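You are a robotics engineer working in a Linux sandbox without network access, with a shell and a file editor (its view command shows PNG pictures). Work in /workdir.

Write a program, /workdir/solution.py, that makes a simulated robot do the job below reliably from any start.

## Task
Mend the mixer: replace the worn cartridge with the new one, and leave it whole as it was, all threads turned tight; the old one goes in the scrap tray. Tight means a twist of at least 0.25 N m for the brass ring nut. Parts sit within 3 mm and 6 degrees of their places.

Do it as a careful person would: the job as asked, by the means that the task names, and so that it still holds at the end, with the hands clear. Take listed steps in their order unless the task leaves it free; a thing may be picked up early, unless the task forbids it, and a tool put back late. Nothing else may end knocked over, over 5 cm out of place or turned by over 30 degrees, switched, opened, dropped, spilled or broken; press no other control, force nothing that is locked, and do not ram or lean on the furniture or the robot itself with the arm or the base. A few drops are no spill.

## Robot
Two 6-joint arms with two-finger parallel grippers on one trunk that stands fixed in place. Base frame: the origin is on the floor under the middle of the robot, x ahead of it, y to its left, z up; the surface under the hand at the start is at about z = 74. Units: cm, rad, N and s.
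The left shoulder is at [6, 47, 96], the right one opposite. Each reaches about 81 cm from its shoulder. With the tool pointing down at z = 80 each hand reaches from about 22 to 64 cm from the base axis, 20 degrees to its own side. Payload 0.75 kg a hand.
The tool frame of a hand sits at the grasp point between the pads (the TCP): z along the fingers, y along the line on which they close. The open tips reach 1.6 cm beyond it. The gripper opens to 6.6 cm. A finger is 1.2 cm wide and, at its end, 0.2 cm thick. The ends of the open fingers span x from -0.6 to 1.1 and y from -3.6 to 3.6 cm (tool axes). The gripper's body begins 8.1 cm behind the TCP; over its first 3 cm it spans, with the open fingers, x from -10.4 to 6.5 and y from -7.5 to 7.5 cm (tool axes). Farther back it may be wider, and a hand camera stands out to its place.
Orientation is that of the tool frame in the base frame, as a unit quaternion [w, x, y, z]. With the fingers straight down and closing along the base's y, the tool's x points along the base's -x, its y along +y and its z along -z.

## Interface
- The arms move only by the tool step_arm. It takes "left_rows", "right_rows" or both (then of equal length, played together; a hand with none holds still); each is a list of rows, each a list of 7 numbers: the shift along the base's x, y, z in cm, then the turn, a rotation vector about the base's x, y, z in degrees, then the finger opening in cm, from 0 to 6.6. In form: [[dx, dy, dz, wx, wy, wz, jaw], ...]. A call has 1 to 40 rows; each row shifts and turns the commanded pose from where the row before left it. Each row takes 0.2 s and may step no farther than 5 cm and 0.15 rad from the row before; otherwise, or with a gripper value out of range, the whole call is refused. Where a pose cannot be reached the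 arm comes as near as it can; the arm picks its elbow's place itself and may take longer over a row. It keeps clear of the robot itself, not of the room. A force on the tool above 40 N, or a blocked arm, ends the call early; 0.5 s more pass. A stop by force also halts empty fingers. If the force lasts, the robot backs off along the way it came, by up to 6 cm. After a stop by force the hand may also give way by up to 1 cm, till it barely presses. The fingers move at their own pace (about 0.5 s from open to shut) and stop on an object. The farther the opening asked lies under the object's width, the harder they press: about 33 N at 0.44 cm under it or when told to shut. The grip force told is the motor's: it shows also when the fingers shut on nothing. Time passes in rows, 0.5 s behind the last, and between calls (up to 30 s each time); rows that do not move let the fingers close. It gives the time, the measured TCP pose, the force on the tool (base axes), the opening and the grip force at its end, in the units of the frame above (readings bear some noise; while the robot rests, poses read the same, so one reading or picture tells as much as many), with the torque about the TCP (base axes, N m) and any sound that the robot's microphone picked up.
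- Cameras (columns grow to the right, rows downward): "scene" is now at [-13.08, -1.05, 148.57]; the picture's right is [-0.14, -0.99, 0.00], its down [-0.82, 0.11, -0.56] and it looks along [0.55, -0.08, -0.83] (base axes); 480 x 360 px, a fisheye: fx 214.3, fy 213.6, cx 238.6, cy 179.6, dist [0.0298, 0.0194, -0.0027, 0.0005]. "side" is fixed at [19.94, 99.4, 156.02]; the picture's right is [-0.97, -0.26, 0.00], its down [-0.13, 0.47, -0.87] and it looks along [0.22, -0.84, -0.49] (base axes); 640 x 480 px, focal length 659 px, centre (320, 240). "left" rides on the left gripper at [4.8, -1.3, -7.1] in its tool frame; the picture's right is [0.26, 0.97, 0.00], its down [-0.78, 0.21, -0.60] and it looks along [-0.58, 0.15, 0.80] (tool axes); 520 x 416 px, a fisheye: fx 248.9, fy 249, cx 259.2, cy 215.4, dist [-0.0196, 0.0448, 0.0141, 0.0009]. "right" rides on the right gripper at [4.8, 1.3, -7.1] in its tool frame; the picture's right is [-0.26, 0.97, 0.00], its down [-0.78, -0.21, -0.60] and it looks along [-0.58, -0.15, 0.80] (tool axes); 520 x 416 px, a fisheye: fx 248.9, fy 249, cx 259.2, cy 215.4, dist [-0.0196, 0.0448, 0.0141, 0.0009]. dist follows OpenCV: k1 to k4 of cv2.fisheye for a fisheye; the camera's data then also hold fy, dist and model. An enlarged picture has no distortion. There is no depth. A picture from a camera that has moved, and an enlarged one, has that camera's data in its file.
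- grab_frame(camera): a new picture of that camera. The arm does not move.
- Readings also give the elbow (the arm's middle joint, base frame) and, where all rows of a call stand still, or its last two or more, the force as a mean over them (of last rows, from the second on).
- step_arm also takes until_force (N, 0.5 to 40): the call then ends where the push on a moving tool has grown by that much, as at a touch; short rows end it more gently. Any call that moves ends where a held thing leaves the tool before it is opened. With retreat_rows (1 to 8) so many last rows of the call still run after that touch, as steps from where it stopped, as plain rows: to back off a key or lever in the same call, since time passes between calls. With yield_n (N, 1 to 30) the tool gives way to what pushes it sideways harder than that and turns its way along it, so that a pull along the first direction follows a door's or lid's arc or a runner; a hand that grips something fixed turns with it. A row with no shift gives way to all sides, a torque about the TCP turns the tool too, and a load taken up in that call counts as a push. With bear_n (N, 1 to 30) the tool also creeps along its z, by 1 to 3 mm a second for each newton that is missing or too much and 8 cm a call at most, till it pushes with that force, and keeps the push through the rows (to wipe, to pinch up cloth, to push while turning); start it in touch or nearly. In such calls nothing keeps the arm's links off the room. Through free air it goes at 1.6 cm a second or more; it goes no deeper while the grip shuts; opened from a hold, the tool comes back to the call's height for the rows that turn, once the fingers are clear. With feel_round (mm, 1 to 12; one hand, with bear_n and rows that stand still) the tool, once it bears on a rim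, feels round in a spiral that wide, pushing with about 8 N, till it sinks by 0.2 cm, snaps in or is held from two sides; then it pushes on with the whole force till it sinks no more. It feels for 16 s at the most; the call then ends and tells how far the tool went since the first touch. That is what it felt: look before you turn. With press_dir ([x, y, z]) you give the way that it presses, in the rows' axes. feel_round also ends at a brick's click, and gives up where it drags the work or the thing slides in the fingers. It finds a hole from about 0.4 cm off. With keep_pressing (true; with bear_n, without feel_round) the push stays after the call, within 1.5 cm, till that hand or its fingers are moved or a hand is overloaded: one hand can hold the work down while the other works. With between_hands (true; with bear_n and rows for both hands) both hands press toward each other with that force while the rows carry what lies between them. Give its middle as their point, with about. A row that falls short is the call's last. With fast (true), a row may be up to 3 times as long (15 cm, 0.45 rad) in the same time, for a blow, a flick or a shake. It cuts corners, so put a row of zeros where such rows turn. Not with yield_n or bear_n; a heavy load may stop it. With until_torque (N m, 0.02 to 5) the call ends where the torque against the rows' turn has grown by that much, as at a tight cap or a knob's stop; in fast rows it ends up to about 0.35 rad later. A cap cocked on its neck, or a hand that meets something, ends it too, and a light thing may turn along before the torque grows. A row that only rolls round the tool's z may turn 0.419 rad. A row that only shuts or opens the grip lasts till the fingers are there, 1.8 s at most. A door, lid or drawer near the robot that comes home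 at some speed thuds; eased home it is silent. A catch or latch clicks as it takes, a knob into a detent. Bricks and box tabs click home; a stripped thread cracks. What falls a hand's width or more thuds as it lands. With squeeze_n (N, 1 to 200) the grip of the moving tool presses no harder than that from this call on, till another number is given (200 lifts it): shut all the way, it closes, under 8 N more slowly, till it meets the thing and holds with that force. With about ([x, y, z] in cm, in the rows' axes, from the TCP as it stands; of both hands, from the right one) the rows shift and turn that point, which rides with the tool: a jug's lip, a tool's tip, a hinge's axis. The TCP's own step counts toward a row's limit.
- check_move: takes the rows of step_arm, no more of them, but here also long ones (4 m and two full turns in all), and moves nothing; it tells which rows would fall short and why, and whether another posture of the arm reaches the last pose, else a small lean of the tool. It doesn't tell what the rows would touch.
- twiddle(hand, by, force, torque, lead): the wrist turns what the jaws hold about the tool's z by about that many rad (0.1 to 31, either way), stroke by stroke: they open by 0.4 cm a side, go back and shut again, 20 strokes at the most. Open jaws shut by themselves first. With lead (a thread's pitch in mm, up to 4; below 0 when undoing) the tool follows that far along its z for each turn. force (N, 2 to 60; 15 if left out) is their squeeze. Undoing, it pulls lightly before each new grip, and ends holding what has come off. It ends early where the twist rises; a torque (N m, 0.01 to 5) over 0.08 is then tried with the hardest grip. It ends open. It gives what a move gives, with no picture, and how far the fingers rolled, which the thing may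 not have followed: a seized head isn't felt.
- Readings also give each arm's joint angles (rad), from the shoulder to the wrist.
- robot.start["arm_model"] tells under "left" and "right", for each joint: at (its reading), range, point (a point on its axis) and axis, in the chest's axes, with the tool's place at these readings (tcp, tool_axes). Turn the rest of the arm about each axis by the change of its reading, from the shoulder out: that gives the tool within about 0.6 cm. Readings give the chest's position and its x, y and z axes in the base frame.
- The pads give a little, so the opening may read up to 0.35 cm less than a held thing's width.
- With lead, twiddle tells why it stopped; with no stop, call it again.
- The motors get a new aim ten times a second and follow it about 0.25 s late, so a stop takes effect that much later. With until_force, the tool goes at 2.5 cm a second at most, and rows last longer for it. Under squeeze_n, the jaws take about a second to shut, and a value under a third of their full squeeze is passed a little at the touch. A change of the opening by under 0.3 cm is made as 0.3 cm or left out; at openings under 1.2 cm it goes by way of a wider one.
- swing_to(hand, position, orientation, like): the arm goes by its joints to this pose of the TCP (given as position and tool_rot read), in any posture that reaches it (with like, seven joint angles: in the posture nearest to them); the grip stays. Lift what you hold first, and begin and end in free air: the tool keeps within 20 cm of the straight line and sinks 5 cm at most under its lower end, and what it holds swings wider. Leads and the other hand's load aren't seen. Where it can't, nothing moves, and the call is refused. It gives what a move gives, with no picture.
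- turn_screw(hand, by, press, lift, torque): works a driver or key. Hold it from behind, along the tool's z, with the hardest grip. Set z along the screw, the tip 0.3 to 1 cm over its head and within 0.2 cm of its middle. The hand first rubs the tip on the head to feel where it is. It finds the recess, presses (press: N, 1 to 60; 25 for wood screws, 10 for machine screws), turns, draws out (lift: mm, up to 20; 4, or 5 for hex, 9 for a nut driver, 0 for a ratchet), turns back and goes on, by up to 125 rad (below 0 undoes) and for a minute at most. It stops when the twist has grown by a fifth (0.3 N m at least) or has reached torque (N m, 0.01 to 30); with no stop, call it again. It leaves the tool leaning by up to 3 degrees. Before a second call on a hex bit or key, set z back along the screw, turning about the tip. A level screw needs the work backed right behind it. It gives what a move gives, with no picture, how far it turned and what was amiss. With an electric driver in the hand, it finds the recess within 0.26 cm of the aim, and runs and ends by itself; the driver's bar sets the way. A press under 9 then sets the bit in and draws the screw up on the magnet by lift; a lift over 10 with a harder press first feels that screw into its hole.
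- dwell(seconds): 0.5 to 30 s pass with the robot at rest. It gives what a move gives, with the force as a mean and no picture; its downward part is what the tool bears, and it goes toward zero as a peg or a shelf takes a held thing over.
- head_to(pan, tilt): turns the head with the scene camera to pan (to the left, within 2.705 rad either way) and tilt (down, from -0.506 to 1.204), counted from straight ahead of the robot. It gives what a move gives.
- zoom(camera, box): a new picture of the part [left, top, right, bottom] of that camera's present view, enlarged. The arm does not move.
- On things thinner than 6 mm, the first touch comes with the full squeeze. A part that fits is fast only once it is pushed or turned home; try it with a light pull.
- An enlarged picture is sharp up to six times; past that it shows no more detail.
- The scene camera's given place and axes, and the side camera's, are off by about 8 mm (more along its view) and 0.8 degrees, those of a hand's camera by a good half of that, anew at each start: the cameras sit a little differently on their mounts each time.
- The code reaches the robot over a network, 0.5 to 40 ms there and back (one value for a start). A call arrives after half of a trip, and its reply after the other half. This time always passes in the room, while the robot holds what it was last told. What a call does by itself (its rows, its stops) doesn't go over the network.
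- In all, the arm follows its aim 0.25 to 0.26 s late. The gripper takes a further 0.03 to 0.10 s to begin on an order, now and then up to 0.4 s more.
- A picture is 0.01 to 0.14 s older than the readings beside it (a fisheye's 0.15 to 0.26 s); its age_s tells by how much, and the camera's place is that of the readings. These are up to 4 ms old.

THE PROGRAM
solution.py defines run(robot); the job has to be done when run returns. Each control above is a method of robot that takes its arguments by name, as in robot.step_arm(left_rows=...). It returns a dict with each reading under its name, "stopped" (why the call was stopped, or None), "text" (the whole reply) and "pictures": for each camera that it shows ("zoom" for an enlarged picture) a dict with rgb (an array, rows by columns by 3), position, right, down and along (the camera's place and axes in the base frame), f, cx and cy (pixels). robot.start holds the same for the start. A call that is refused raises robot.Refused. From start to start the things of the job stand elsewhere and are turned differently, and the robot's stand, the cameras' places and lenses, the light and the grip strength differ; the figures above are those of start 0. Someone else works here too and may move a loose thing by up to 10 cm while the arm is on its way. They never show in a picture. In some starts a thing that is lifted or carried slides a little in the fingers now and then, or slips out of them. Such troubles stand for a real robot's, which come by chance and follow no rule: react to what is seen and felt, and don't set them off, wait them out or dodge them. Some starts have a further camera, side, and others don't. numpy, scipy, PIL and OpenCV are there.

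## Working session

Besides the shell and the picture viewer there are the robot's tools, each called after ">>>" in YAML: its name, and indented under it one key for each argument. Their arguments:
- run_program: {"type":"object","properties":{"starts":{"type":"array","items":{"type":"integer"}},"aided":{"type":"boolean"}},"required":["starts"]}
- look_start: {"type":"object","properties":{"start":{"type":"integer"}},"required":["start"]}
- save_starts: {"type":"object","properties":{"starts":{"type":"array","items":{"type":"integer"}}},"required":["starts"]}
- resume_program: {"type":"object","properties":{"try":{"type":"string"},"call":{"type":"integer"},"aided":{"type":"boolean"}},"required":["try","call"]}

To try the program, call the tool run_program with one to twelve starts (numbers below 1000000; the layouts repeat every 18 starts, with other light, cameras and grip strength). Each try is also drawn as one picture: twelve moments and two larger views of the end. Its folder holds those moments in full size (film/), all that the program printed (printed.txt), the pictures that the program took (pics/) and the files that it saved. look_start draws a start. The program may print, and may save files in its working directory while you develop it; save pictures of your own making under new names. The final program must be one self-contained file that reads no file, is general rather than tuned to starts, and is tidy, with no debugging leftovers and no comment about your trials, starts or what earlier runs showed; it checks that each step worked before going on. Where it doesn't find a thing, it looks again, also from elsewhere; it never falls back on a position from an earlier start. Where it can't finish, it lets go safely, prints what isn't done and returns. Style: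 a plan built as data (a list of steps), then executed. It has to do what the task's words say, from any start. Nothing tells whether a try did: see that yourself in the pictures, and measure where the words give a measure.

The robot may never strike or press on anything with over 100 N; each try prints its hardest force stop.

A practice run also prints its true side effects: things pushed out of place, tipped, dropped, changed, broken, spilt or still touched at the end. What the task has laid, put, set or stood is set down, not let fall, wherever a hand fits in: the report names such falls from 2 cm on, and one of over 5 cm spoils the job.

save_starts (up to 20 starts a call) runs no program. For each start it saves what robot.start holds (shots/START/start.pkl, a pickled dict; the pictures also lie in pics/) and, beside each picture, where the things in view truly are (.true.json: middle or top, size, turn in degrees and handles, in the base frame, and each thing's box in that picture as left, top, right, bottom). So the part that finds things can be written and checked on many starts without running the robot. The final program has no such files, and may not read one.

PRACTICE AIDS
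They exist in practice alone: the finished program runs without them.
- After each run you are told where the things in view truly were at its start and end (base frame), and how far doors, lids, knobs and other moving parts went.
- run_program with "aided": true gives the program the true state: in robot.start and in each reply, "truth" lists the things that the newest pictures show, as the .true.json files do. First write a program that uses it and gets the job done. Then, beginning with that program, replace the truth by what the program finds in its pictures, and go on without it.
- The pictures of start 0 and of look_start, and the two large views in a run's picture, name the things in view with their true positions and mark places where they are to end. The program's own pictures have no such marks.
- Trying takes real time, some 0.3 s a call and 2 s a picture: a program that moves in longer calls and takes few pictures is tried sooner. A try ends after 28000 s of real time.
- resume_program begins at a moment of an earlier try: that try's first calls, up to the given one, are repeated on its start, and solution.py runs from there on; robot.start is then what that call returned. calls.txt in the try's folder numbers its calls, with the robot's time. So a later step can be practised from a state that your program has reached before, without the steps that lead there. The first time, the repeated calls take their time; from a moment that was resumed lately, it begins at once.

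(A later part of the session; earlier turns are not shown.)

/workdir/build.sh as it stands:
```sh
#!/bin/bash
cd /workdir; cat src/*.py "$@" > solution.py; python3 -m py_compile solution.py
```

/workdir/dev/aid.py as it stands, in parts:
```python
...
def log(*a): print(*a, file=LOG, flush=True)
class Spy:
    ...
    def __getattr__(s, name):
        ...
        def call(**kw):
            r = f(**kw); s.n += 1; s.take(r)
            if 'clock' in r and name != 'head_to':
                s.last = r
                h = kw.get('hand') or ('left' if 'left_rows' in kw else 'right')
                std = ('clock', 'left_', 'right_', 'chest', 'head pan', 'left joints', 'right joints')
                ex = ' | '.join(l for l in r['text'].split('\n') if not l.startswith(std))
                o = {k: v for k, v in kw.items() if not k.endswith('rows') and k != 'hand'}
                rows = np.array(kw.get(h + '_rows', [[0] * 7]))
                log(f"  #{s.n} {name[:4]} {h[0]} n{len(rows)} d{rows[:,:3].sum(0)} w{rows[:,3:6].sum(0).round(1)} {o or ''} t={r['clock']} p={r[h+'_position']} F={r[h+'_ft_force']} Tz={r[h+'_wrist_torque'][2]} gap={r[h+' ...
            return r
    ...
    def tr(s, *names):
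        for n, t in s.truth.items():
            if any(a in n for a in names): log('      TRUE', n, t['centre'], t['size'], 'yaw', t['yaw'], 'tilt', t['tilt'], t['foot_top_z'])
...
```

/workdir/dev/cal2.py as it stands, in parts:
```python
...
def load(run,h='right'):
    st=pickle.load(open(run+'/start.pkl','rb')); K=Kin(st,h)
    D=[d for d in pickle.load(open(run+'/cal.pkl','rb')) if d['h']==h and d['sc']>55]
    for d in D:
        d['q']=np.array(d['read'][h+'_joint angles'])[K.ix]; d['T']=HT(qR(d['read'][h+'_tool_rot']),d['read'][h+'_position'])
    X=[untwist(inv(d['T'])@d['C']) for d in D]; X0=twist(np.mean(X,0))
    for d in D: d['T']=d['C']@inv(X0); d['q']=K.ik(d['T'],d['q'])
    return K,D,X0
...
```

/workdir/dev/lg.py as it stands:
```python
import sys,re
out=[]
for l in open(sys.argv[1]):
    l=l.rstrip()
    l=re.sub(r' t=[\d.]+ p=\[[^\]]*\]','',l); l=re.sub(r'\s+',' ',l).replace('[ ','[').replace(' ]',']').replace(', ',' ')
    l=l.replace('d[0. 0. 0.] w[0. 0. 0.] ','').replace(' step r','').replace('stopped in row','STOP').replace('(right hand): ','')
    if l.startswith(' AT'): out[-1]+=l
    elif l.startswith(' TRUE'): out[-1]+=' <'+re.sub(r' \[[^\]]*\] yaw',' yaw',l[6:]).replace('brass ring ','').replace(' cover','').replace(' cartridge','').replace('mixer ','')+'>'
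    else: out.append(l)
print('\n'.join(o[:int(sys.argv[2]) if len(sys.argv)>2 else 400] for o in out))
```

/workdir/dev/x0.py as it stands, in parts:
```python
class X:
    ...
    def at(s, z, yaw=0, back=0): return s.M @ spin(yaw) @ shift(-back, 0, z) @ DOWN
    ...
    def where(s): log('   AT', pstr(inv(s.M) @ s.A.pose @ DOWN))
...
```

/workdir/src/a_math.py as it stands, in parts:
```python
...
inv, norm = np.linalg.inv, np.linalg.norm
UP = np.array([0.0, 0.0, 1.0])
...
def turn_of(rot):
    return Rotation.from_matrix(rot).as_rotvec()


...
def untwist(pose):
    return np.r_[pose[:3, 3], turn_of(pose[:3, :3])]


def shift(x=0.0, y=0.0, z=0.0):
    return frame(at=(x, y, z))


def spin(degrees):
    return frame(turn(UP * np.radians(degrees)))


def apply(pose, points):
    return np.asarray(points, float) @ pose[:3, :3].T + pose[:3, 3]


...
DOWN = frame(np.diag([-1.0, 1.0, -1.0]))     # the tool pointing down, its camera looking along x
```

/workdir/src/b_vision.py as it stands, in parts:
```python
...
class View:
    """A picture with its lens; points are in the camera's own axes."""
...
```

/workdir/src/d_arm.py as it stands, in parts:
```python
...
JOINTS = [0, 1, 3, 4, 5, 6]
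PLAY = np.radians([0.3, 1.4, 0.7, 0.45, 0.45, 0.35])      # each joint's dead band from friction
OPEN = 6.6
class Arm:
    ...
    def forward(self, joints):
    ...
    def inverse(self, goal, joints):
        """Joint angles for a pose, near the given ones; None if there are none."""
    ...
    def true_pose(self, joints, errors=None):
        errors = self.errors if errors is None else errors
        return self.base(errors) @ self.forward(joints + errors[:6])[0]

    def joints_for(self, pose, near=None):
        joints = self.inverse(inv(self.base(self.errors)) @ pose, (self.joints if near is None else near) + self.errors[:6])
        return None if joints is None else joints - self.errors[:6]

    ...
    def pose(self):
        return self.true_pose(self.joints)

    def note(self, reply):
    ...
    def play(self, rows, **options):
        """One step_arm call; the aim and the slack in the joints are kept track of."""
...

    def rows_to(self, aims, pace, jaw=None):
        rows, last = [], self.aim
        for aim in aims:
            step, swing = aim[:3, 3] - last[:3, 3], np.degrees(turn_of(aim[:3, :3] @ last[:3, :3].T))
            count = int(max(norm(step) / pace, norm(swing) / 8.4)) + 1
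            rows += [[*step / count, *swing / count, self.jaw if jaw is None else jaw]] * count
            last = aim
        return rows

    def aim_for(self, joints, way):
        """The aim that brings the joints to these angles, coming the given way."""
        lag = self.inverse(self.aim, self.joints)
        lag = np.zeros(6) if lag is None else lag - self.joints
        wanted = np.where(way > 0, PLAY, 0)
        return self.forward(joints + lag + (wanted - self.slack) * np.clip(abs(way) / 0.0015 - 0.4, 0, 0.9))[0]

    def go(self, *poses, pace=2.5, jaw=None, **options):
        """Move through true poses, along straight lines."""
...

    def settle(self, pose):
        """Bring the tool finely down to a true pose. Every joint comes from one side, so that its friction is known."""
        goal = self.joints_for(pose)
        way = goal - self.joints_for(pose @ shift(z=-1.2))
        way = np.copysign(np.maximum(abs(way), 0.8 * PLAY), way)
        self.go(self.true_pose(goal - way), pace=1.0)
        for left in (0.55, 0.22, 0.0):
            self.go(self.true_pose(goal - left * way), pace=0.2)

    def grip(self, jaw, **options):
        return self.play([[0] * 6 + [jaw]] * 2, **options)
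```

```bash
cd /workdir
cat > dev/e6.py <<'E'
def run(robot):
    x = X(robot, '/workdir/runs/013_start4/ck216.pkl'); A = x.A; at = x.at
    A.go(at(26, 0)); rec = []
    qa = A.inverse(A.aim, A.joints)
    def step(dq, n=1, tag=''):
        nonlocal qa
        rows = []; last = A.aim
        for i in range(n):
            qa = qa + np.radians(dq) / n; aim = A.forward(qa)[0]
            rows.append([*(aim[:3, 3] - last[:3, 3]), *np.degrees(turn_of(aim[:3, :3] @ last[:3, :3].T)), 0]); last = aim
        r = A.play(rows); rec.append((tag, r['clock'], np.degrees(qa), np.degrees(A.joints), A.force))
    u = np.array([.5, 1.5, 1, .7, .7, .7])
    step(0 * u)
    for s in (1, -1):
        for i in range(16): step(s * u * .12, 1, 'small')
    for i in range(6): step(0 * u, 1, 'rest')
    for s in (1, -1):
        for i in range(6): step(s * u * .4, 1, 'mid')
    for s in (1, -1):
        for i in range(4): step(s * u * .8, 6, 'slow')
    for s in (1, -1):
        step(s * u * 3, 3, 'fast')
        for i in range(3): step(0 * u, 1, 'rest')
        for i in range(8): step(s * u * .05, 1, 'tiny')
    pickle.dump(rec, open('rec.pkl', 'wb'))
E
./build.sh dev/aid.py dev/x0.py dev/e6.py
cat > dev/plotrec.py <<'E'
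import pickle,sys,numpy as np,cv2
rec=pickle.load(open(sys.argv[1],'rb'))
a=np.array([r[2] for r in rec]); q=np.array([r[3] for r in rec])
W,H=1800,260; im=np.full((H*6,W,3),255,np.uint8)
for j in range(6):
    A=a[:,j]-a[0,j]; Q=q[:,j]-a[0,j]; L=A-Q; lo,hi=min(A.min(),Q.min()),max(A.max(),Q.max())
    for Y,c,(l,h) in ((A,(200,200,200),(lo,hi)),(Q,(255,0,0),(lo,hi)),(L,(0,0,255),(L.min(),L.max()))):
        p=np.c_[np.arange(len(Y))*(W-20)/len(Y)+10,H*j+H-10-(Y-l)/(h-l)*(H-30)].astype(np.int32)
        cv2.polylines(im,[p],False,c,1,cv2.LINE_AA)
        for u in p: cv2.circle(im,tuple(int(v) for v in u),2,c,-1)
    cv2.putText(im,f'q{j} lag {L.min():.2f}..{L.max():.2f}',(5,H*j+15),0,.5,(0,0,0),1)
cv2.imwrite('/tmp/m.png',im)
E
```

```text
(no output)
```

>>> resume_program:
  try: "runs/013_start4"
  call: 216
  aided: true

```text
start 4: the program ran to its end; ended at 246 s after 84 calls; force stops 0; side effects: mixer worn is still touched; picture: runs/015_start4/film.png
truly, at the start (base frame, cm): new cartridge middle [33.8, 0.0, 77.4], turned -139.0 degrees; dome cover middle [42.0, -12.0, 87.2], turned -125.0 degrees; mixer lever middle [44.6, -13.8, 91.4], turned -125.0 degrees; scrap tray top [48.1, 7.8, 74.4], turned -122.0 degrees; scrap tray middle [48.1, 7.8, 75.2], turned -122.0 degrees
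truly, at the end (base frame, cm): new cartridge middle [33.8, 0.0, 77.4], turned -139.0 degrees; brass ring nut middle [36.4, -24.7, 75.5], turned -112.0 degrees; dome cover middle [27.6, -11.1, 76.0], turned -122.0 degrees; mixer lever middle [30.5, -21.8, 75.2], turned -125.0 degrees; worn cartridge middle [42.5, -11.8, 98.2], turned -125.0 degrees; scrap tray top [48.1, 7.8, 74.4], turned -122.0 degrees; scrap tray middle [48.1, 7.8, 75.2], turned -122.0 degrees; fork grid middle [63.5, -40.5, 75.3], turned 0.0 degrees
```

```bash
cd /workdir; python3 dev/plotrec.py runs/015_start4/rec.pkl
```

```text
(no output)
```

View /tmp/m.png

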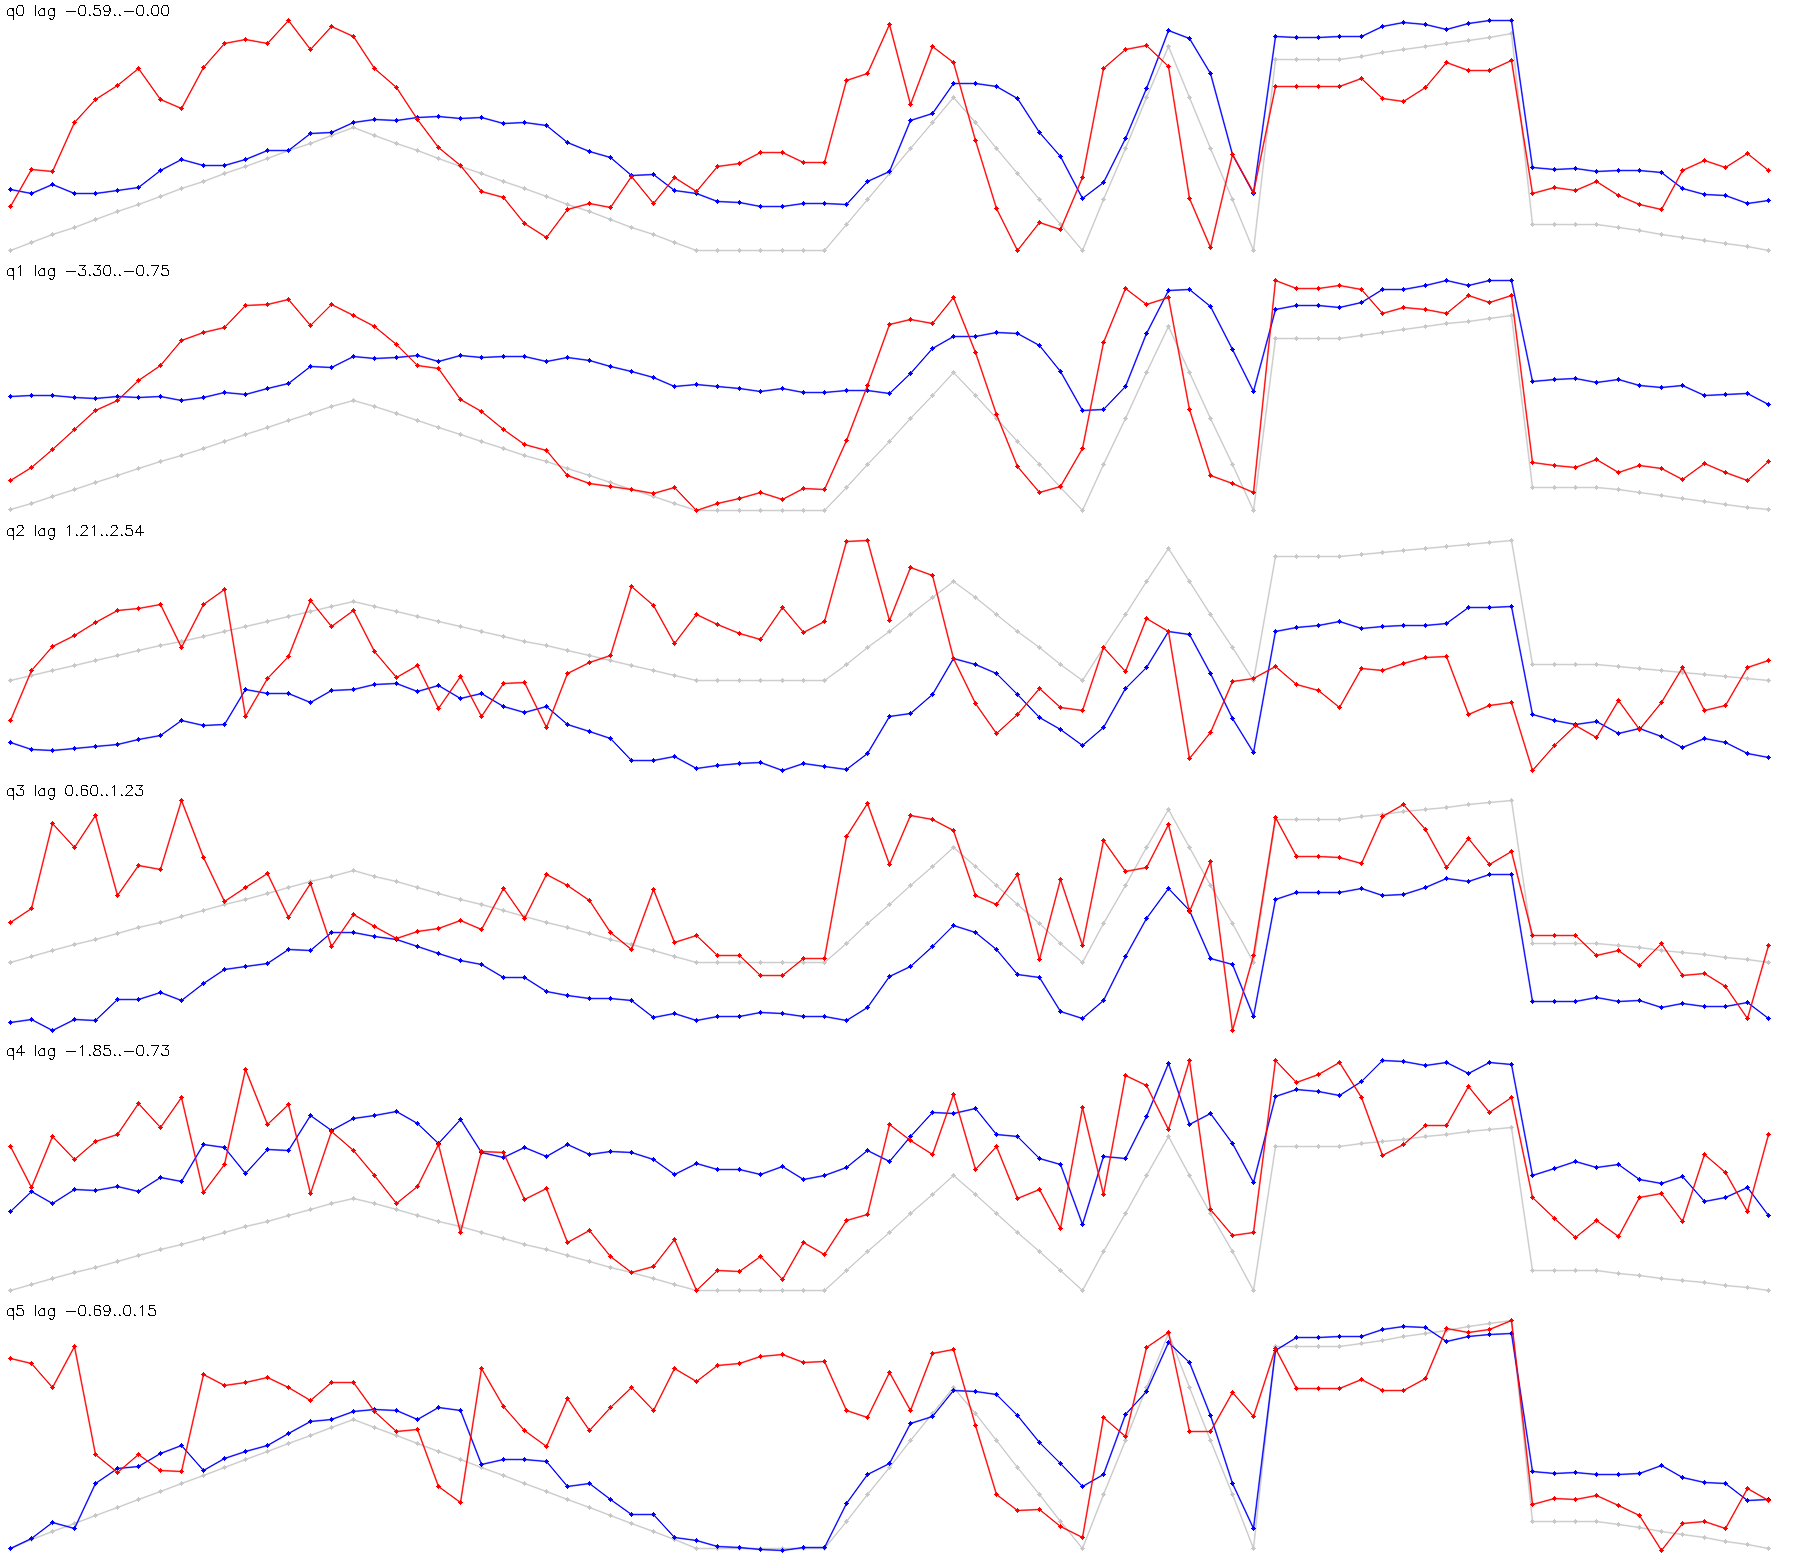

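```bash
cd /workdir; sed -n '30,42p;62,76p' runs/015_start4/log.txt | cut -c1-150
cat > dev/e6.py <<'E'
def run(robot):
    x = X(robot, '/workdir/runs/013_start4/ck216.pkl'); A = x.A; at = x.at
    A.go(at(26, 0))
    def show(r, tag):
        v = View(x.robot.grab_frame(camera='right')['pictures']['right']); T = v.told @ inv(A.seat)
        print(tag, r['clock'], r['right_position'], r['right_tool_rot'], np.degrees(r['right_joint angles'])[JOINTS], np.degrees(A.joints), '|', np.array2string(T[:3, 3], precision=3), np.degrees(A.inverse(T, A.joints)))
    for i in range(5): show(A.play([[0] * 7]), 'rest')
    for i in range(4): r = x.robot.dwell(seconds=1); A.note(r); show(r, 'dwell')
    for i in range(8): show(A.play([[0, 0, -.05, 0, 0, 0, 0]]), 'tiny')
    p = x.robot.grab_frame(camera='right'); print(p['text']); print({k: v for k, v in p['pictures']['right'].items() if k != 'rgb'})
E
./build.sh dev/aid.py dev/x0.py dev/e6.py
```

```text
  #246 step r n1 d[ 0.09 -0.02  0.22] w[ 0.2 -0.3  0. ]  t=198.2 p=[41.77, -11.54, 99.55] F=[3.9, 4.1, -5.6] Tz=-0.04 gap=1.94 gf=33.1 
  #247 step r n1 d[ 0.09 -0.02  0.22] w[ 0.2 -0.3  0. ]  t=198.9 p=[41.98, -11.52, 99.95] F=[6.7, 6.9, -1.7] Tz=-0.05 gap=1.94 gf=32.6 
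  #248 step r n1 d[ 0.09 -0.02  0.22] w[ 0.2 -0.3  0. ]  t=199.7 p=[42.06, -11.55, 100.08] F=[4.1, 4.2, -4.6] Tz=-0.01 gap=1.94 gf=32.9 
  #249 step r n1 d[ 0.09 -0.02  0.22] w[ 0.2 -0.3  0. ]  t=200.4 p=[42.14, -11.6, 100.25] F=[5.3, 5.6, -3.6] Tz=0.0 gap=1.94 gf=33.0 
  #250 step r n1 d[ 0.09 -0.02  0.23] w[ 0.2 -0.3  0. ]  t=201.1 p=[42.21, -11.61, 100.34] F=[5.0, 5.2, -4.4] Tz=0.0 gap=1.94 gf=33.6 
  #251 step r n1 d[0. 0. 0.] w[0. 0. 0.]  t=201.8 p=[42.24, -11.63, 100.37] F=[3.9, 3.8, -4.9] Tz=-0.05 gap=1.94 gf=32.9 
  #252 step r n1 d[0. 0. 0.] w[-0. -0.  0.]  t=202.5 p=[42.23, -11.65, 100.39] F=[3.1, 3.7, -5.1] Tz=0.01 gap=1.94 gf=33.2 
  #253 step r n1 d[0. 0. 0.] w[0. 0. 0.]  t=203.2 p=[42.24, -11.65, 100.43] F=[3.5, 3.9, -3.8] Tz=-0.03 gap=1.94 gf=33.2 
  #254 step r n1 d[0. 0. 0.] w[-0. -0.  0.]  t=203.9 p=[42.26, -11.63, 100.46] F=[4.0, 4.2, -4.6] Tz=-0.03 gap=1.94 gf=32.8 
  #255 step r n1 d[0. 0. 0.] w[-0. -0.  0.]  t=204.6 p=[42.26, -11.62, 100.49] F=[4.3, 4.6, -3.8] Tz=-0.04 gap=1.94 gf=32.5 
  #256 step r n1 d[0. 0. 0.] w[-0. -0.  0.]  t=205.3 p=[42.26, -11.62, 100.52] F=[3.9, 5.6, -4.0] Tz=-0.03 gap=1.94 gf=32.6 
  #257 step r n1 d[-0.31  0.08 -0.75] w[-0.7  1.1 -0.1]  t=206.0 p=[42.27, -11.65, 100.5] F=[13.1, 11.8, 4.4] Tz=-0.01 gap=1.94 gf=32.9 
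  #258 step r n1 d[-0.31  0.07 -0.74] w[-0.7  1.1 -0.1]  t=206.7 p=[41.96, -11.64, 100.3] F=[1.3, 0.7, 1.1] Tz=0.03 gap=1.94 gf=32.8 
  #278 step r n1 d[0. 0. 0.] w[-0. -0. -0.]  t=229.6 p=[39.96, -11.45, 96.83] F=[2.6, 2.6, 3.5] Tz=0.04 gap=1.94 gf=32.9 
  #279 step r n1 d[0. 0. 0.] w[-0.  0. -0.]  t=230.3 p=[39.96, -11.45, 96.81] F=[3.0, 2.0, 3.4] Tz=0.0 gap=1.94 gf=32.5 
  #280 step r n1 d[0. 0. 0.] w[ 0. -0. -0.]  t=231.1 p=[39.95, -11.46, 96.79] F=[1.7, 1.9, 3.1] Tz=0.02 gap=1.94 gf=32.6 
  #281 step r n1 d[-0.05  0.   -0.09] w[-0.1  0.1 -0. ]  t=231.8 p=[39.93, -11.45, 96.78] F=[-1.3, -1.9, 1.5] Tz=0.01 gap=1.94 gf=32.7 
  #282 step r n1 d[-0.05  0.   -0.09] w[-0.1  0.1 -0. ]  t=232.5 p=[39.82, -11.52, 96.47] F=[-9.2, -9.1, -1.8] Tz=0.0 gap=1.94 gf=34.0 
  #283 step r n1 d[-0.05  0.   -0.09] w[-0.1  0.1 -0. ]  t=233.2 p=[39.8, -11.5, 96.46] F=[0.6, -0.2, 2.4] Tz=0.04 gap=1.94 gf=32.7 
  #284 step r n1 d[-0.05  0.   -0.09] w[-0.1  0.1 -0. ]  t=234.0 p=[39.79, -11.47, 96.37] F=[-5.4, -5.9, -0.5] Tz=0.01 gap=1.94 gf=33.1 
  #285 step r n1 d[-0.05  0.   -0.09] w[-0.1  0.1 -0. ]  t=234.7 p=[39.76, -11.48, 96.24] F=[4.2, 4.2, 4.3] Tz=0.04 gap=1.94 gf=33.0 
  #286 step r n1 d[-0.05  0.   -0.09] w[-0.1  0.1 -0. ]  t=235.4 p=[39.68, -11.53, 96.16] F=[4.6, 4.2, 4.0] Tz=-0.01 gap=1.94 gf=33.4 
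  #287 step r n1 d[-0.05  0.   -0.09] w[-0.1  0.1 -0. ]  t=236.1 p=[39.6, -11.53, 96.04] F=[-6.7, -8.6, -2.6] Tz=0.02 gap=1.94 gf=33.0 
  #288 step r n1 d[-0.05  0.   -0.09] w[-0.1  0.1 -0. ]  t=236.8 p=[39.6, -11.53, 96.02] F=[2.8, 0.9, 3.2] Tz=0.07 gap=1.94 gf=33.2 
  #289 step r n3 d[ 2.55 -0.28  5.37] w[ 5.5 -8.1  0.6]  t=237.9 p=[41.76, -11.67, 99.59] F=[2.2, 2.5, -4.6] Tz=-0.05 gap=1.94 gf=33.4 
  #290 step r n1 d[0. 0. 0.] w[-0.  0.  0.]  t=238.6 p=[41.78, -11.67, 99.63] F=[2.5, 2.6, -6.1] Tz=-0.01 gap=1.94 gf=33.1 
  #291 step r n1 d[0. 0. 0.] w[ 0.  0. -0.]  t=239.3 p=[41.78, -11.66, 99.67] F=[2.6, 3.3, -4.7] Tz=-0.03 gap=1.94 gf=33.0 
  #292 step r n1 d[0. 0. 0.] w[ 0. -0. -0.]  t=240.0 p=[41.78, -11.66, 99.71] F=[2.1, 3.5, -4.6] Tz=-0.04 gap=1.94 gf=32.8 
```

>>> resume_program:
  try: "runs/013_start4"
  call: 216
  aided: true

```text
start 4: the program ran to its end; ended at 194 s after 36 calls; force stops 0; side effects: mixer worn is still touched; picture: runs/016_start4/film.png
truly, at the start (base frame, cm): new cartridge middle [33.8, 0.0, 77.4], turned -139.0 degrees; dome cover middle [42.0, -12.0, 87.2], turned -125.0 degrees; mixer lever middle [44.6, -13.8, 91.4], turned -125.0 degrees; scrap tray top [48.1, 7.8, 74.4], turned -122.0 degrees; scrap tray middle [48.1, 7.8, 75.2], turned -122.0 degrees
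truly, at the end (base frame, cm): new cartridge middle [33.8, 0.0, 77.4], turned -139.0 degrees; brass ring nut middle [36.4, -24.7, 75.5], turned -112.0 degrees; dome cover middle [27.6, -11.1, 76.0], turned -122.0 degrees; mixer lever middle [30.5, -21.8, 75.2], turned -125.0 degrees; worn cartridge middle [42.6, -11.8, 98.4], turned -125.0 degrees; scrap tray top [48.1, 7.8, 74.4], turned -122.0 degrees; scrap tray middle [48.1, 7.8, 75.2], turned -122.0 degrees; fork grid middle [63.5, -40.5, 75.3], turned 0.0 degrees
45.49 30.48 55.92 -3.09 92.42 78.09] [45.45 30.54 55.81 -3.1  92.49 78.01] | [ 42.363 -11.644 100.795] [45.37 30.51 55.83 -3.02 92.5  77.95]
dwell 186.1 [42.35, -11.61, 100.85] [0.029, 0.282, 0.959, -0.003] [45.49 30.48 55.81 -3.09 92.48 78.09] [45.41 30.46 55.81 -3.04 92.47 77.98] | [ 42.368 -11.64  100.846] [45.37 30.48 55.78 -3.03 92.52 77.96]
dwell 187.6 [42.35, -11.61, 100.9] [0.029, 0.283, 0.959, -0.003] [45.38 30.42 55.81 -3.09 92.48 78.09] [45.41 30.47 55.69 -3.05 92.57 78.08] | [ 42.363 -11.615 100.916] [45.39 30.48 55.65 -3.03 92.6  77.98]
tiny 188.4 [42.36, -11.62, 100.92] [0.029, 0.283, 0.959, -0.002] [45.38 30.42 55.81 -3.09 92.48 78.09] [45.38 30.38 55.81 -2.99 92.45 78.05] | [ 42.365 -11.614 100.936] [45.39 30.47 55.63 -3.04 92.61 77.98]
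tiny 189.1 [42.36, -11.63, 100.94] [0.029, 0.283, 0.959, -0.002] [45.38 30.42 55.81 -3.09 92.48 78.09] [45.37 30.37 55.79 -2.99 92.47 78.04] | [ 42.367 -11.612 100.946] [45.4  30.46 55.63 -3.04 92.6  77.99]
tiny 189.9 [42.36, -11.63, 100.95] [0.029, 0.283, 0.959, -0.002] [45.38 30.42 55.81 -3.09 92.48 78.09] [45.37 30.37 55.77 -2.99 92.49 78.04] | [ 42.369 -11.611 100.957] [45.4  30.45 55.63 -3.04 92.59 77.99]
tiny 190.7 [42.38, -11.61, 100.96] [0.03, 0.283, 0.959, -0.001] [45.38 30.42 55.81 -3.09 92.42 78.09] [45.39 30.3  55.87 -3.04 92.31 78.06] | [ 42.387 -11.593 100.967] [45.4  30.43 55.64 -3.04 92.5  77.99]
tiny 191.4 [42.38, -11.61, 100.96] [0.03, 0.283, 0.959, -0.001] [45.38 30.42 55.81 -3.09 92.42 78.09] [45.39 30.3  55.87 -3.04 92.31 78.06] | [ 42.378 -11.63  100.976] [45.37 30.32 55.8  -3.03 92.42 77.96]
tiny 192.2 [42.4, -11.59, 100.97] [0.031, 0.283, 0.959, -0.001] [45.38 30.31 55.81 -3.09 92.19 78.09] [45.43 30.33 55.81 -3.14 92.29 78.1 ] | [ 42.399 -11.609 100.976] [45.37 30.29 55.86 -3.03 92.27 77.96]
tiny 192.9 [42.41, -11.55, 100.86] [0.031, 0.283, 0.959, 0.0] [45.38 30.31 55.98 -3.09 92.02 78.09] [45.43 30.31 56.05 -3.08 91.97 78.12] | [ 42.439 -11.581 100.887] [45.37 30.37 55.9  -3.05 92.12 78.03]
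tiny 193.7 [42.41, -11.56, 100.86] [0.031, 0.283, 0.959, 0.0] [45.38 30.31 56.09 -3.09 92.02 78.09] [45.42 30.29 56.08 -3.08 91.95 78.11] | [ 42.429 -11.592 100.888] [45.37 30.33 55.96 -3.05 92.1  78.03]
taken
{'position': array([ 38.68,  -7.88, 107.69]), 'right': array([0.74, 0.67, 0.03]), 'down': array([ 0.5 , -0.58,  0.64]), 'along': array([ 0.45, -0.45, -0.77]), 'f': 248.9, 'cx': 259.2, 'cy': 215.4, 'fy': 249.0, 'dist': array([-0.02,  0.04,  0.01,  0.  ]), 'model': 'fisheye', 'age_s': 0.168}
```

```bash
cd /workdir
sed -i 's/{ex\[:150\]}/{ex[:300]}/' dev/aid.py
cat > dev/e6.py <<'E'
def run(robot):
    x = X(robot, '/workdir/runs/013_start4/ck216.pkl'); A = x.A; at = x.at
    home = lambda z, dx=0, dy=0, yaw=0: x.M @ shift(-.18 + dx, -.1 + dy, 16.1 + z) @ spin(yaw) @ DOWN
    for pace in (.3, .6, 1.2):
        log('TEST repeat', pace)
        A.go(home(8)); A.go(home(4.5), pace=pace); a0 = A.aim
        for i in range(6):
            A.play(A.rows_to([shift(z=4.5) @ a0], 1.5)); A.play(A.rows_to([a0], pace)); x.where()
    for dx, dy, yaw in [(.25, 0, 0), (-.25, 0, 0), (0, .3, 0), (0, -.3, 0), (.2, .2, 4)]:
        log('TEST', dx, dy, yaw)
        A.go(home(6, dx, dy, yaw), pace=.5)
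        A.go(home(3.2, dx, dy, yaw), pace=.5); x.where(); x.tr('worn')
        A.play([[0] * 7] * 5, bear_n=8, feel_round=5); x.where(); x.tr('worn')
        A.go(home(5, 0, 0, 0), pace=.5)
E
./build.sh dev/aid.py dev/x0.py dev/e6.py
```

```text
(no output)
```

>>> resume_program:
  try: "runs/013_start4"
  call: 216
  aided: true

```text
start 4: the program ran to its end; ended at 352 s after 72 calls; force stops 0; side effects: mixer worn is still touched; picture: runs/017_start4/film.png
truly, at the start (base frame, cm): new cartridge middle [33.8, 0.0, 77.4], turned -139.0 degrees; dome cover middle [42.0, -12.0, 87.2], turned -125.0 degrees; mixer lever middle [44.6, -13.8, 91.4], turned -125.0 degrees; scrap tray top [48.1, 7.8, 74.4], turned -122.0 degrees; scrap tray middle [48.1, 7.8, 75.2], turned -122.0 degrees
truly, at the end (base frame, cm): new cartridge middle [33.8, 0.0, 77.4], turned -139.0 degrees; brass ring nut middle [36.4, -24.7, 75.5], turned -112.0 degrees; dome cover middle [27.6, -11.1, 76.0], turned -122.0 degrees; mixer lever middle [30.5, -21.8, 75.2], turned -125.0 degrees; worn cartridge middle [40.0, -10.1, 91.3], turned -134.0 degrees; scrap tray top [48.1, 7.8, 74.4], turned -122.0 degrees; scrap tray middle [48.1, 7.8, 75.2], turned -122.0 degrees; fork grid middle [63.5, -40.5, 75.3], turned 0.0 degrees; tap leaflet middle [70.8, 20.3, 87.3], turned -93.0 degrees
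```

```bash
cd /workdir; python3 dev/lg.py runs/017_start4/log.txt 600 | grep -E 'TEST|AT' | sed -E "s/ d\[.*\] F=/ F=/; s/\{[^}]*\}//; s/the force on.*along as//; s/ Tz=.*gf=[0-9.]*//"
```

```text
TEST repeat 0.3
 #220 n16 F=[2.7 3.2 4.8] AT [-0.11 0.05 21.47] z[-0.3 -1.1] yaw -0.3
 #222 n16 F=[2.8 1.6 4.3] AT [-0.13 0.1 21.52] z[-0.5 -1.3] yaw -0.3
 #224 n16 F=[4.5 5.2 3.9] AT [-0.17 0.02 21.35] z[-0.3 -1.] yaw -0.3
 #226 n16 F=[4.7 3.6 2.8] AT [-0.17 0.02 21.38] z[-0.3 -1.1] yaw -0.2
 #228 n16 F=[3.9 4.6 3.5] AT [-0.14 0.02 21.39] z[-0.3 -1.1] yaw -0.2
 #230 n16 F=[3.9 2.9 5.2] AT [-0.16 0.09 21.51] z[-0.2 -1.2] yaw -0.2
TEST repeat 0.6
 #234 n8 F=[2.1 2.3 3.8] AT [-0.22 -0.01 20.77] z[0.1 -0.1] yaw -0.2
 #236 n8 F=[2.5 1.8 3.6] AT [-0.24 -0.05 20.68] z[0.1 -0.1] yaw -0.2
 #238 n8 F=[2.3 2.2 5.1] AT [-0.22 -0.08 20.65] z[0.1 -0.] yaw -0.2
 #240 n8 F=[2.8 1.1 4.8] AT [-0.21 -0.04 20.72] z[0.1 -0.1] yaw -0.2
 #242 n8 F=[4.1 3.8 4.1] AT [-0.23 -0.14 20.54] z[-0. 0.2] yaw -0.1
 #244 n8 F=[1.9 2.7 4.8] AT [-0.21 -0.1 20.63] z[0. 0.1] yaw -0.2
TEST repeat 1.2
 #248 n4 F=[8.4 8.4 3.7] AT [-0.19 -0.07 20.71] z[0.1 -0.1] yaw 0.1
 #250 n4 F=[6.7 7.7 2.5] AT [-0.16 -0. 20.85] z[-0.1 -0.3] yaw 0.3
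 #252 n4 F=[5.9 6.6 3.4] AT [-0.18 -0.03 20.73] z[0. -0.3] yaw 0.1
 #254 n4 F=[8.5 8.2 2.3] AT [-0.18 -0.11 20.7] z[0.1 -0.1] yaw 0.2
 #256 n4 F=[6.4 6.6 3.5] AT [-0.18 -0.03 20.88] z[-0.1 -0.3] yaw 0.2
 #258 n4 F=[6.7 5.1 3.4] AT [-0.16 -0.04 20.86] z[0. -0.3] yaw 0.2
TEST 0.25 0 0
 #260 n9 F=[1.9 0.7 4.6] AT [0.12 -0.12 19.73] z[-0.1 -0.3] yaw -0.4 <worn [42.2 -12.3 91.2] yaw -131.0 tilt 1 [87.8 94.6]>
 #262 n5  F=[7.3 8.6 15.5] the right tool went since the first touch: [1.2 -0.8 -0.06] AT [1.57 0.01 19.06] z[0.4 -1.9] yaw 0.1 <worn [43.4 -12.9 90.6] yaw -132.0 tilt 1 [87.2 94.1]>
TEST -0.25 0 0
 #266 n7 F=[3.6 3.8 3.6] AT [-0.54 0. 19.3] z[-0.1 -0.3] yaw -0.1 <worn [41.7 -11.8 90.8] yaw -132.0 tilt 1 [87.4 94.3]>
 #268 n5  F=[2.8 2.3 1.4] the right tool went since the first touch: [0.23 -0.62 -1.74] | STOP 5 it sank and bears again or is held from two sides; the commanded pose is now the measured one AT [0.03 -0.21 17.31] z[-0.2 -1.4] yaw -0.4 <worn [42.0 -12.2 89.0] yaw -135.0 tilt 4 [85.4 92.5]>
TEST 0 0.3 0
 #272 n7 F=[1.8 2.5 5.0] AT [-0.31 0.29 19.43] z[0.1 -0.1] yaw 0.2 <worn [42.1 -11.6 91.1] yaw -135.0 tilt 4 [87.5 94.6]>
 #274 n5  F=[4.9 3.9 3.0] the right tool went since the first touch: [-0.21 -0.53 -2.58] | STOP 5 it sank and bears again or is held from two sides; the commanded pose is now the measured one AT [-0.12 -0.09 16.4] z[0.3 -1.3] yaw 0.5 <worn [42.0 -12.1 88.2] yaw -135.0 tilt 2 [84.8 91.7]>
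TEST 0 -0.3 0
 #278 n9 F=[2.7 2.9 4.6] AT [-0.21 -0.28 19.99] z[-0.2 -0.8] yaw -0.1 <worn [41.9 -12.2 91.8] yaw -136.0 tilt 1 [88.3 95.2]>
 #280 n5  F=[-7.9 -0.4 10.0] the right tool went since the first touch: [-0.01 -0.11 -0.03] AT [-0.09 -0.18 16.34] z[0.5 -2.8] yaw 1.7 <worn [42.0 -12.1 88.2] yaw -134.0 tilt 2 [84.8 91.7]>
TEST 0.2 0.2 4
 #284 n4 F=[15.2 15.5 0.5] AT [0.05 0.3 19.33] z[-0.1 -0.2] yaw 4.0 <worn [42.2 -11.7 91.1] yaw -136.0 tilt 14 [87.4 94.9]>
 #286 n5  F=[-10.9 -19.0 13.0] the right tool went since the first touch: [0.19 -0.65 -0.46] AT [0.63 -0.01 18.37] z[-1.1 -2.1] yaw 2.0 <worn [42.4 -12.3 90.3] yaw -134.0 tilt 19 [86.4 94.2]>
```

```bash
cd /workdir
cat > dev/e6.py <<'E'
def run(robot):
    x = X(robot, '/workdir/runs/013_start4/ck216.pkl'); A = x.A; at = x.at
    home = lambda z, dx=0, dy=0, yaw=0: x.M @ shift(-.18 + dx, -.1 + dy, 16.1 + z) @ spin(yaw) @ DOWN
    tip = lambda: apply(inv(x.M) @ A.pose, (0, 0, 5))
    A.go(home(9.5)); A.go(home(6.5), pace=.6); a0 = A.aim
    for pace, step in ((.6, .6), (.6, .3), (.9, .9)):
        out = []
        for i in range(7):
            A.play(A.rows_to([shift(z=3) @ a0], 1.5) + [[0] * 7] + [[0, 0, -pace, 0, 0, 0, 0]] * int(round(3 / pace)), ); o = [tip()]
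            for k in range(3):
                A.play([[0, 0, -step, 0, 0, 0, 0]] * (2 if step < .5 else 1)); o.append(tip())
            out.append(np.ravel(o))
        out = np.array(out); print(pace, step); print(out - np.tile(out[:, :3].mean(0), 4)); x.tr('worn')
E
./build.sh dev/aid.py dev/x0.py dev/e6.py
```

```text
(no output)
```

>>> resume_program:
  try: "runs/013_start4"
  call: 216
  aided: true

```text
start 4: the program ran to its end; ended at 279 s after 89 calls; force stops 0; side effects: mixer worn is still touched; picture: runs/018_start4/film.png
truly, at the start (base frame, cm): new cartridge middle [33.8, 0.0, 77.4], turned -139.0 degrees; dome cover middle [42.0, -12.0, 87.2], turned -125.0 degrees; mixer lever middle [44.6, -13.8, 91.4], turned -125.0 degrees; scrap tray top [48.1, 7.8, 74.4], turned -122.0 degrees; scrap tray middle [48.1, 7.8, 75.2], turned -122.0 degrees
truly, at the end (base frame, cm): new cartridge middle [33.8, 0.0, 77.4], turned -139.0 degrees; brass ring nut middle [36.4, -24.7, 75.5], turned -112.0 degrees; dome cover middle [27.6, -11.1, 76.0], turned -122.0 degrees; mixer lever middle [30.5, -21.8, 75.2], turned -125.0 degrees; worn cartridge middle [42.1, -11.9, 92.5], turned -125.0 degrees; scrap tray top [48.1, 7.8, 74.4], turned -122.0 degrees; scrap tray middle [48.1, 7.8, 75.2], turned -122.0 degrees; fork grid middle [63.5, -40.5, 75.3], turned 0.0 degrees; tap leaflet middle [70.8, 20.3, 87.3], turned -93.0 degrees
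0.6 0.6
[[ 0.05  0.04  0.08  0.06 -0.   -0.53  0.03  0.01 -0.98  0.02 -0.05 -1.63]
 [ 0.02  0.01  0.01  0.03  0.08 -0.4   0.03  0.07 -0.87  0.03  0.05 -1.41]
 [ 0.01  0.02  0.03  0.04  0.08 -0.4   0.03  0.02 -1.02  0.01  0.1  -1.43]
 [ 0.   -0.03 -0.   -0.   -0.02 -0.59  0.    0.01 -1.01 -0.   -0.01 -1.57]
 [-0.    0.01  0.02  0.02  0.   -0.56 -0.02  0.02 -1.02 -0.01  0.07 -1.41]
 [-0.04 -0.02 -0.07 -0.02 -0.05 -0.71 -0.01  0.   -1.05 -0.05  0.04 -1.53]
 [-0.04 -0.02 -0.05 -0.02  0.04 -0.48 -0.01  0.01 -1.03 -0.04 -0.03 -1.65]]
0.6 0.3
[[ 0.04  0.02  0.06  0.01  0.08 -0.45  0.01  0.04 -1.07  0.01  0.05 -1.51]
 [-0.02 -0.04 -0.07  0.02  0.04 -0.52  0.02 -0.01 -1.14 -0.   -0.04 -1.66]
 [ 0.    0.03  0.05  0.02  0.   -0.61  0.    0.01 -1.07  0.01  0.06 -1.57]
 [-0.    0.01  0.08 -0.   -0.01 -0.62  0.03  0.06 -0.98  0.    0.08 -1.49]
 [-0.   -0.02 -0.06 -0.01  0.03 -0.55  0.01  0.05 -1.02  0.    0.08 -1.49]
 [-0.    0.03  0.04  0.01  0.06 -0.52 -0.01  0.01 -1.07  0.01  0.03 -1.59]
 [-0.01 -0.03 -0.09  0.02  0.06 -0.5  -0.02  0.01 -1.06 -0.    0.03 -1.54]]
0.9 0.9
[[-0.   -0.01  0.03 -0.01  0.01 -0.82 -0.02 -0.04 -1.56  0.02  0.08 -2.11]
 [ 0.01 -0.02  0.01 -0.02 -0.02 -0.8  -0.02  0.02 -1.55  0.01  0.09 -2.17]
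 [-0.01 -0.02 -0.02 -0.01 -0.04 -0.91 -0.01  0.03 -1.52  0.01  0.04 -2.26]
 [-0.01 -0.01 -0.03 -0.01 -0.01 -0.8   0.02  0.07 -1.46  0.01  0.04 -2.31]
 [ 0.01  0.01 -0.03 -0.02 -0.1  -0.95  0.01 -0.02 -1.58 -0.   -0.01 -2.32]
 [ 0.   -0.    0.02  0.01  0.01 -0.84  0.01  0.   -1.52  0.    0.   -2.28]
 [-0.    0.04  0.03 -0.02 -0.05 -0.93 -0.01 -0.06 -1.66  0.    0.02 -2.29]]
```

```bash
cd /workdir; python3 - <<'E'
s=open('/workdir/src/d_arm.py').read()
a=s.index("    def settle("); b=s.index("    def grip(")
s=s[:a]+'''    def settle(self, pose, tip=0.0, within=0.04, tries=7):
        """Bring the tool finely down to a true pose; tip is how far along the tool the point lies that counts.

        The joints stick and slip at a crawl, so the same brisk way down is repeated with a better aim.
        """
        goal = self.joints_for(pose)
        way = goal - self.joints_for(pose @ shift(z=-2.6))
        way = np.copysign(np.maximum(abs(way), 1.6 * PLAY), way)
        self.go(self.true_pose(goal - way))
        aim = self.inverse(self.aim_for(goal, way), goal)
        for done in range(tries):
            run_up = way + np.copysign(PLAY, way)
            top, end = self.forward(aim - run_up)[0], self.forward(aim)[0]
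            self.play(self.rows_to([top], 1.5) + [[0] * 6 + [self.jaw]] + self.rows_to([end], 0.9, last=top))
            miss = inv(pose @ shift(z=tip)) @ self.pose @ shift(z=tip)
            if norm(miss[:2, 3]) < within and abs(miss[2, 3]) < 0.25 and np.degrees(norm(untwist(miss)[3:])) < 0.7:
                return
            aim = aim + (goal - self.joints) * (0.9 if done < 2 else 0.6)

'''+s[b:]
s=s.replace('''    def rows_to(self, aims, pace, jaw=None):
        rows, last = [], self.aim
''','''    def rows_to(self, aims, pace, jaw=None, last=None):
        rows, last = [], self.aim if last is None else last
''')
s=s.replace("PLAY = np.radians([0.3, 1.4, 0.7, 0.45, 0.45, 0.35])","PLAY = np.radians([0.4, 1.9, 0.6, 0.4, 0.6, 0.4])")
open('/workdir/src/d_arm.py','w').write(s)
E
cat >> dev/x0.py <<'E'
    def down(s, d, pace=.6, **o):
        n = int(np.ceil(abs(d) / pace)); ax = s.A.read[:3, :3] @ s.A.pose[:3, :3].T @ -UP
        q = s.A.joints; a = s.A.inverse(s.A.aim, q); dq = s.A.joints_for(shift(z=-d) @ s.A.pose) - q
        r = s.A.play(s.A.rows_to([s.A.forward(a + dq * (i + 1) / n)[0] for i in range(n)], 5), **o); s.where(); return r
E
cat > dev/e6.py <<'E'
def run(robot):
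    x = X(robot, '/workdir/runs/012_start4/ck160.pkl'); A = x.A; at = x.at
    A.go(at(20, 159), pace=.5); A.go(at(20, 40)); x.tr('nut')
    home = lambda z, dx=0, dy=0: x.M @ shift(dx, dy, 14.25 + z) @ spin(40) @ shift(.08, -.05) @ DOWN
    for dx, dy in [(0, 0), (.1, 0), (-.1, 0), (0, .1), (0, -.1), (.18, 0), (-.18, 0), (0, .18), (0, -.18), (.28, 0), (0, -.28)]:
        log('TEST', dx, dy)
        A.settle(home(1.9, dx, dy)); x.where(); x.tr('nut')
        for d in (.7, .6, .7): x.down(d); x.tr('nut')
        A.go(home(4, dx, dy), pace=.8)
E
./build.sh dev/aid.py dev/x0.py dev/e6.py
```

```text
(no output)
```

>>> resume_program:
  try: "runs/012_start4"
  call: 160
  aided: true

```text
start 4: the program ran to its end; ended at 353 s after 151 calls; force stops 0; side effects: mixer nut is still touched; picture: runs/019_start4/film.png
truly, at the start (base frame, cm): new cartridge middle [33.8, 0.0, 77.4], turned -139.0 degrees; dome cover middle [42.0, -12.0, 87.2], turned -125.0 degrees; mixer lever middle [44.6, -13.8, 91.4], turned -125.0 degrees; scrap tray top [48.1, 7.8, 74.4], turned -122.0 degrees; scrap tray middle [48.1, 7.8, 75.2], turned -122.0 degrees
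truly, at the end (base frame, cm): new cartridge middle [33.8, 0.0, 77.4], turned -139.0 degrees; brass ring nut middle [41.5, -12.5, 90.2], turned -122.0 degrees; dome cover middle [27.6, -11.1, 76.0], turned -122.0 degrees; mixer lever middle [29.8, -21.4, 75.9], turned -125.0 degrees; worn cartridge middle [41.9, -12.1, 87.6], turned -125.0 degrees; scrap tray top [48.1, 7.8, 74.4], turned -122.0 degrees; scrap tray middle [48.1, 7.8, 75.2], turned -122.0 degrees; fork grid middle [63.5, -40.5, 75.3], turned 0.0 degrees; tap leaflet middle [70.8, 20.3, 87.3], turned -93.0 degrees
```

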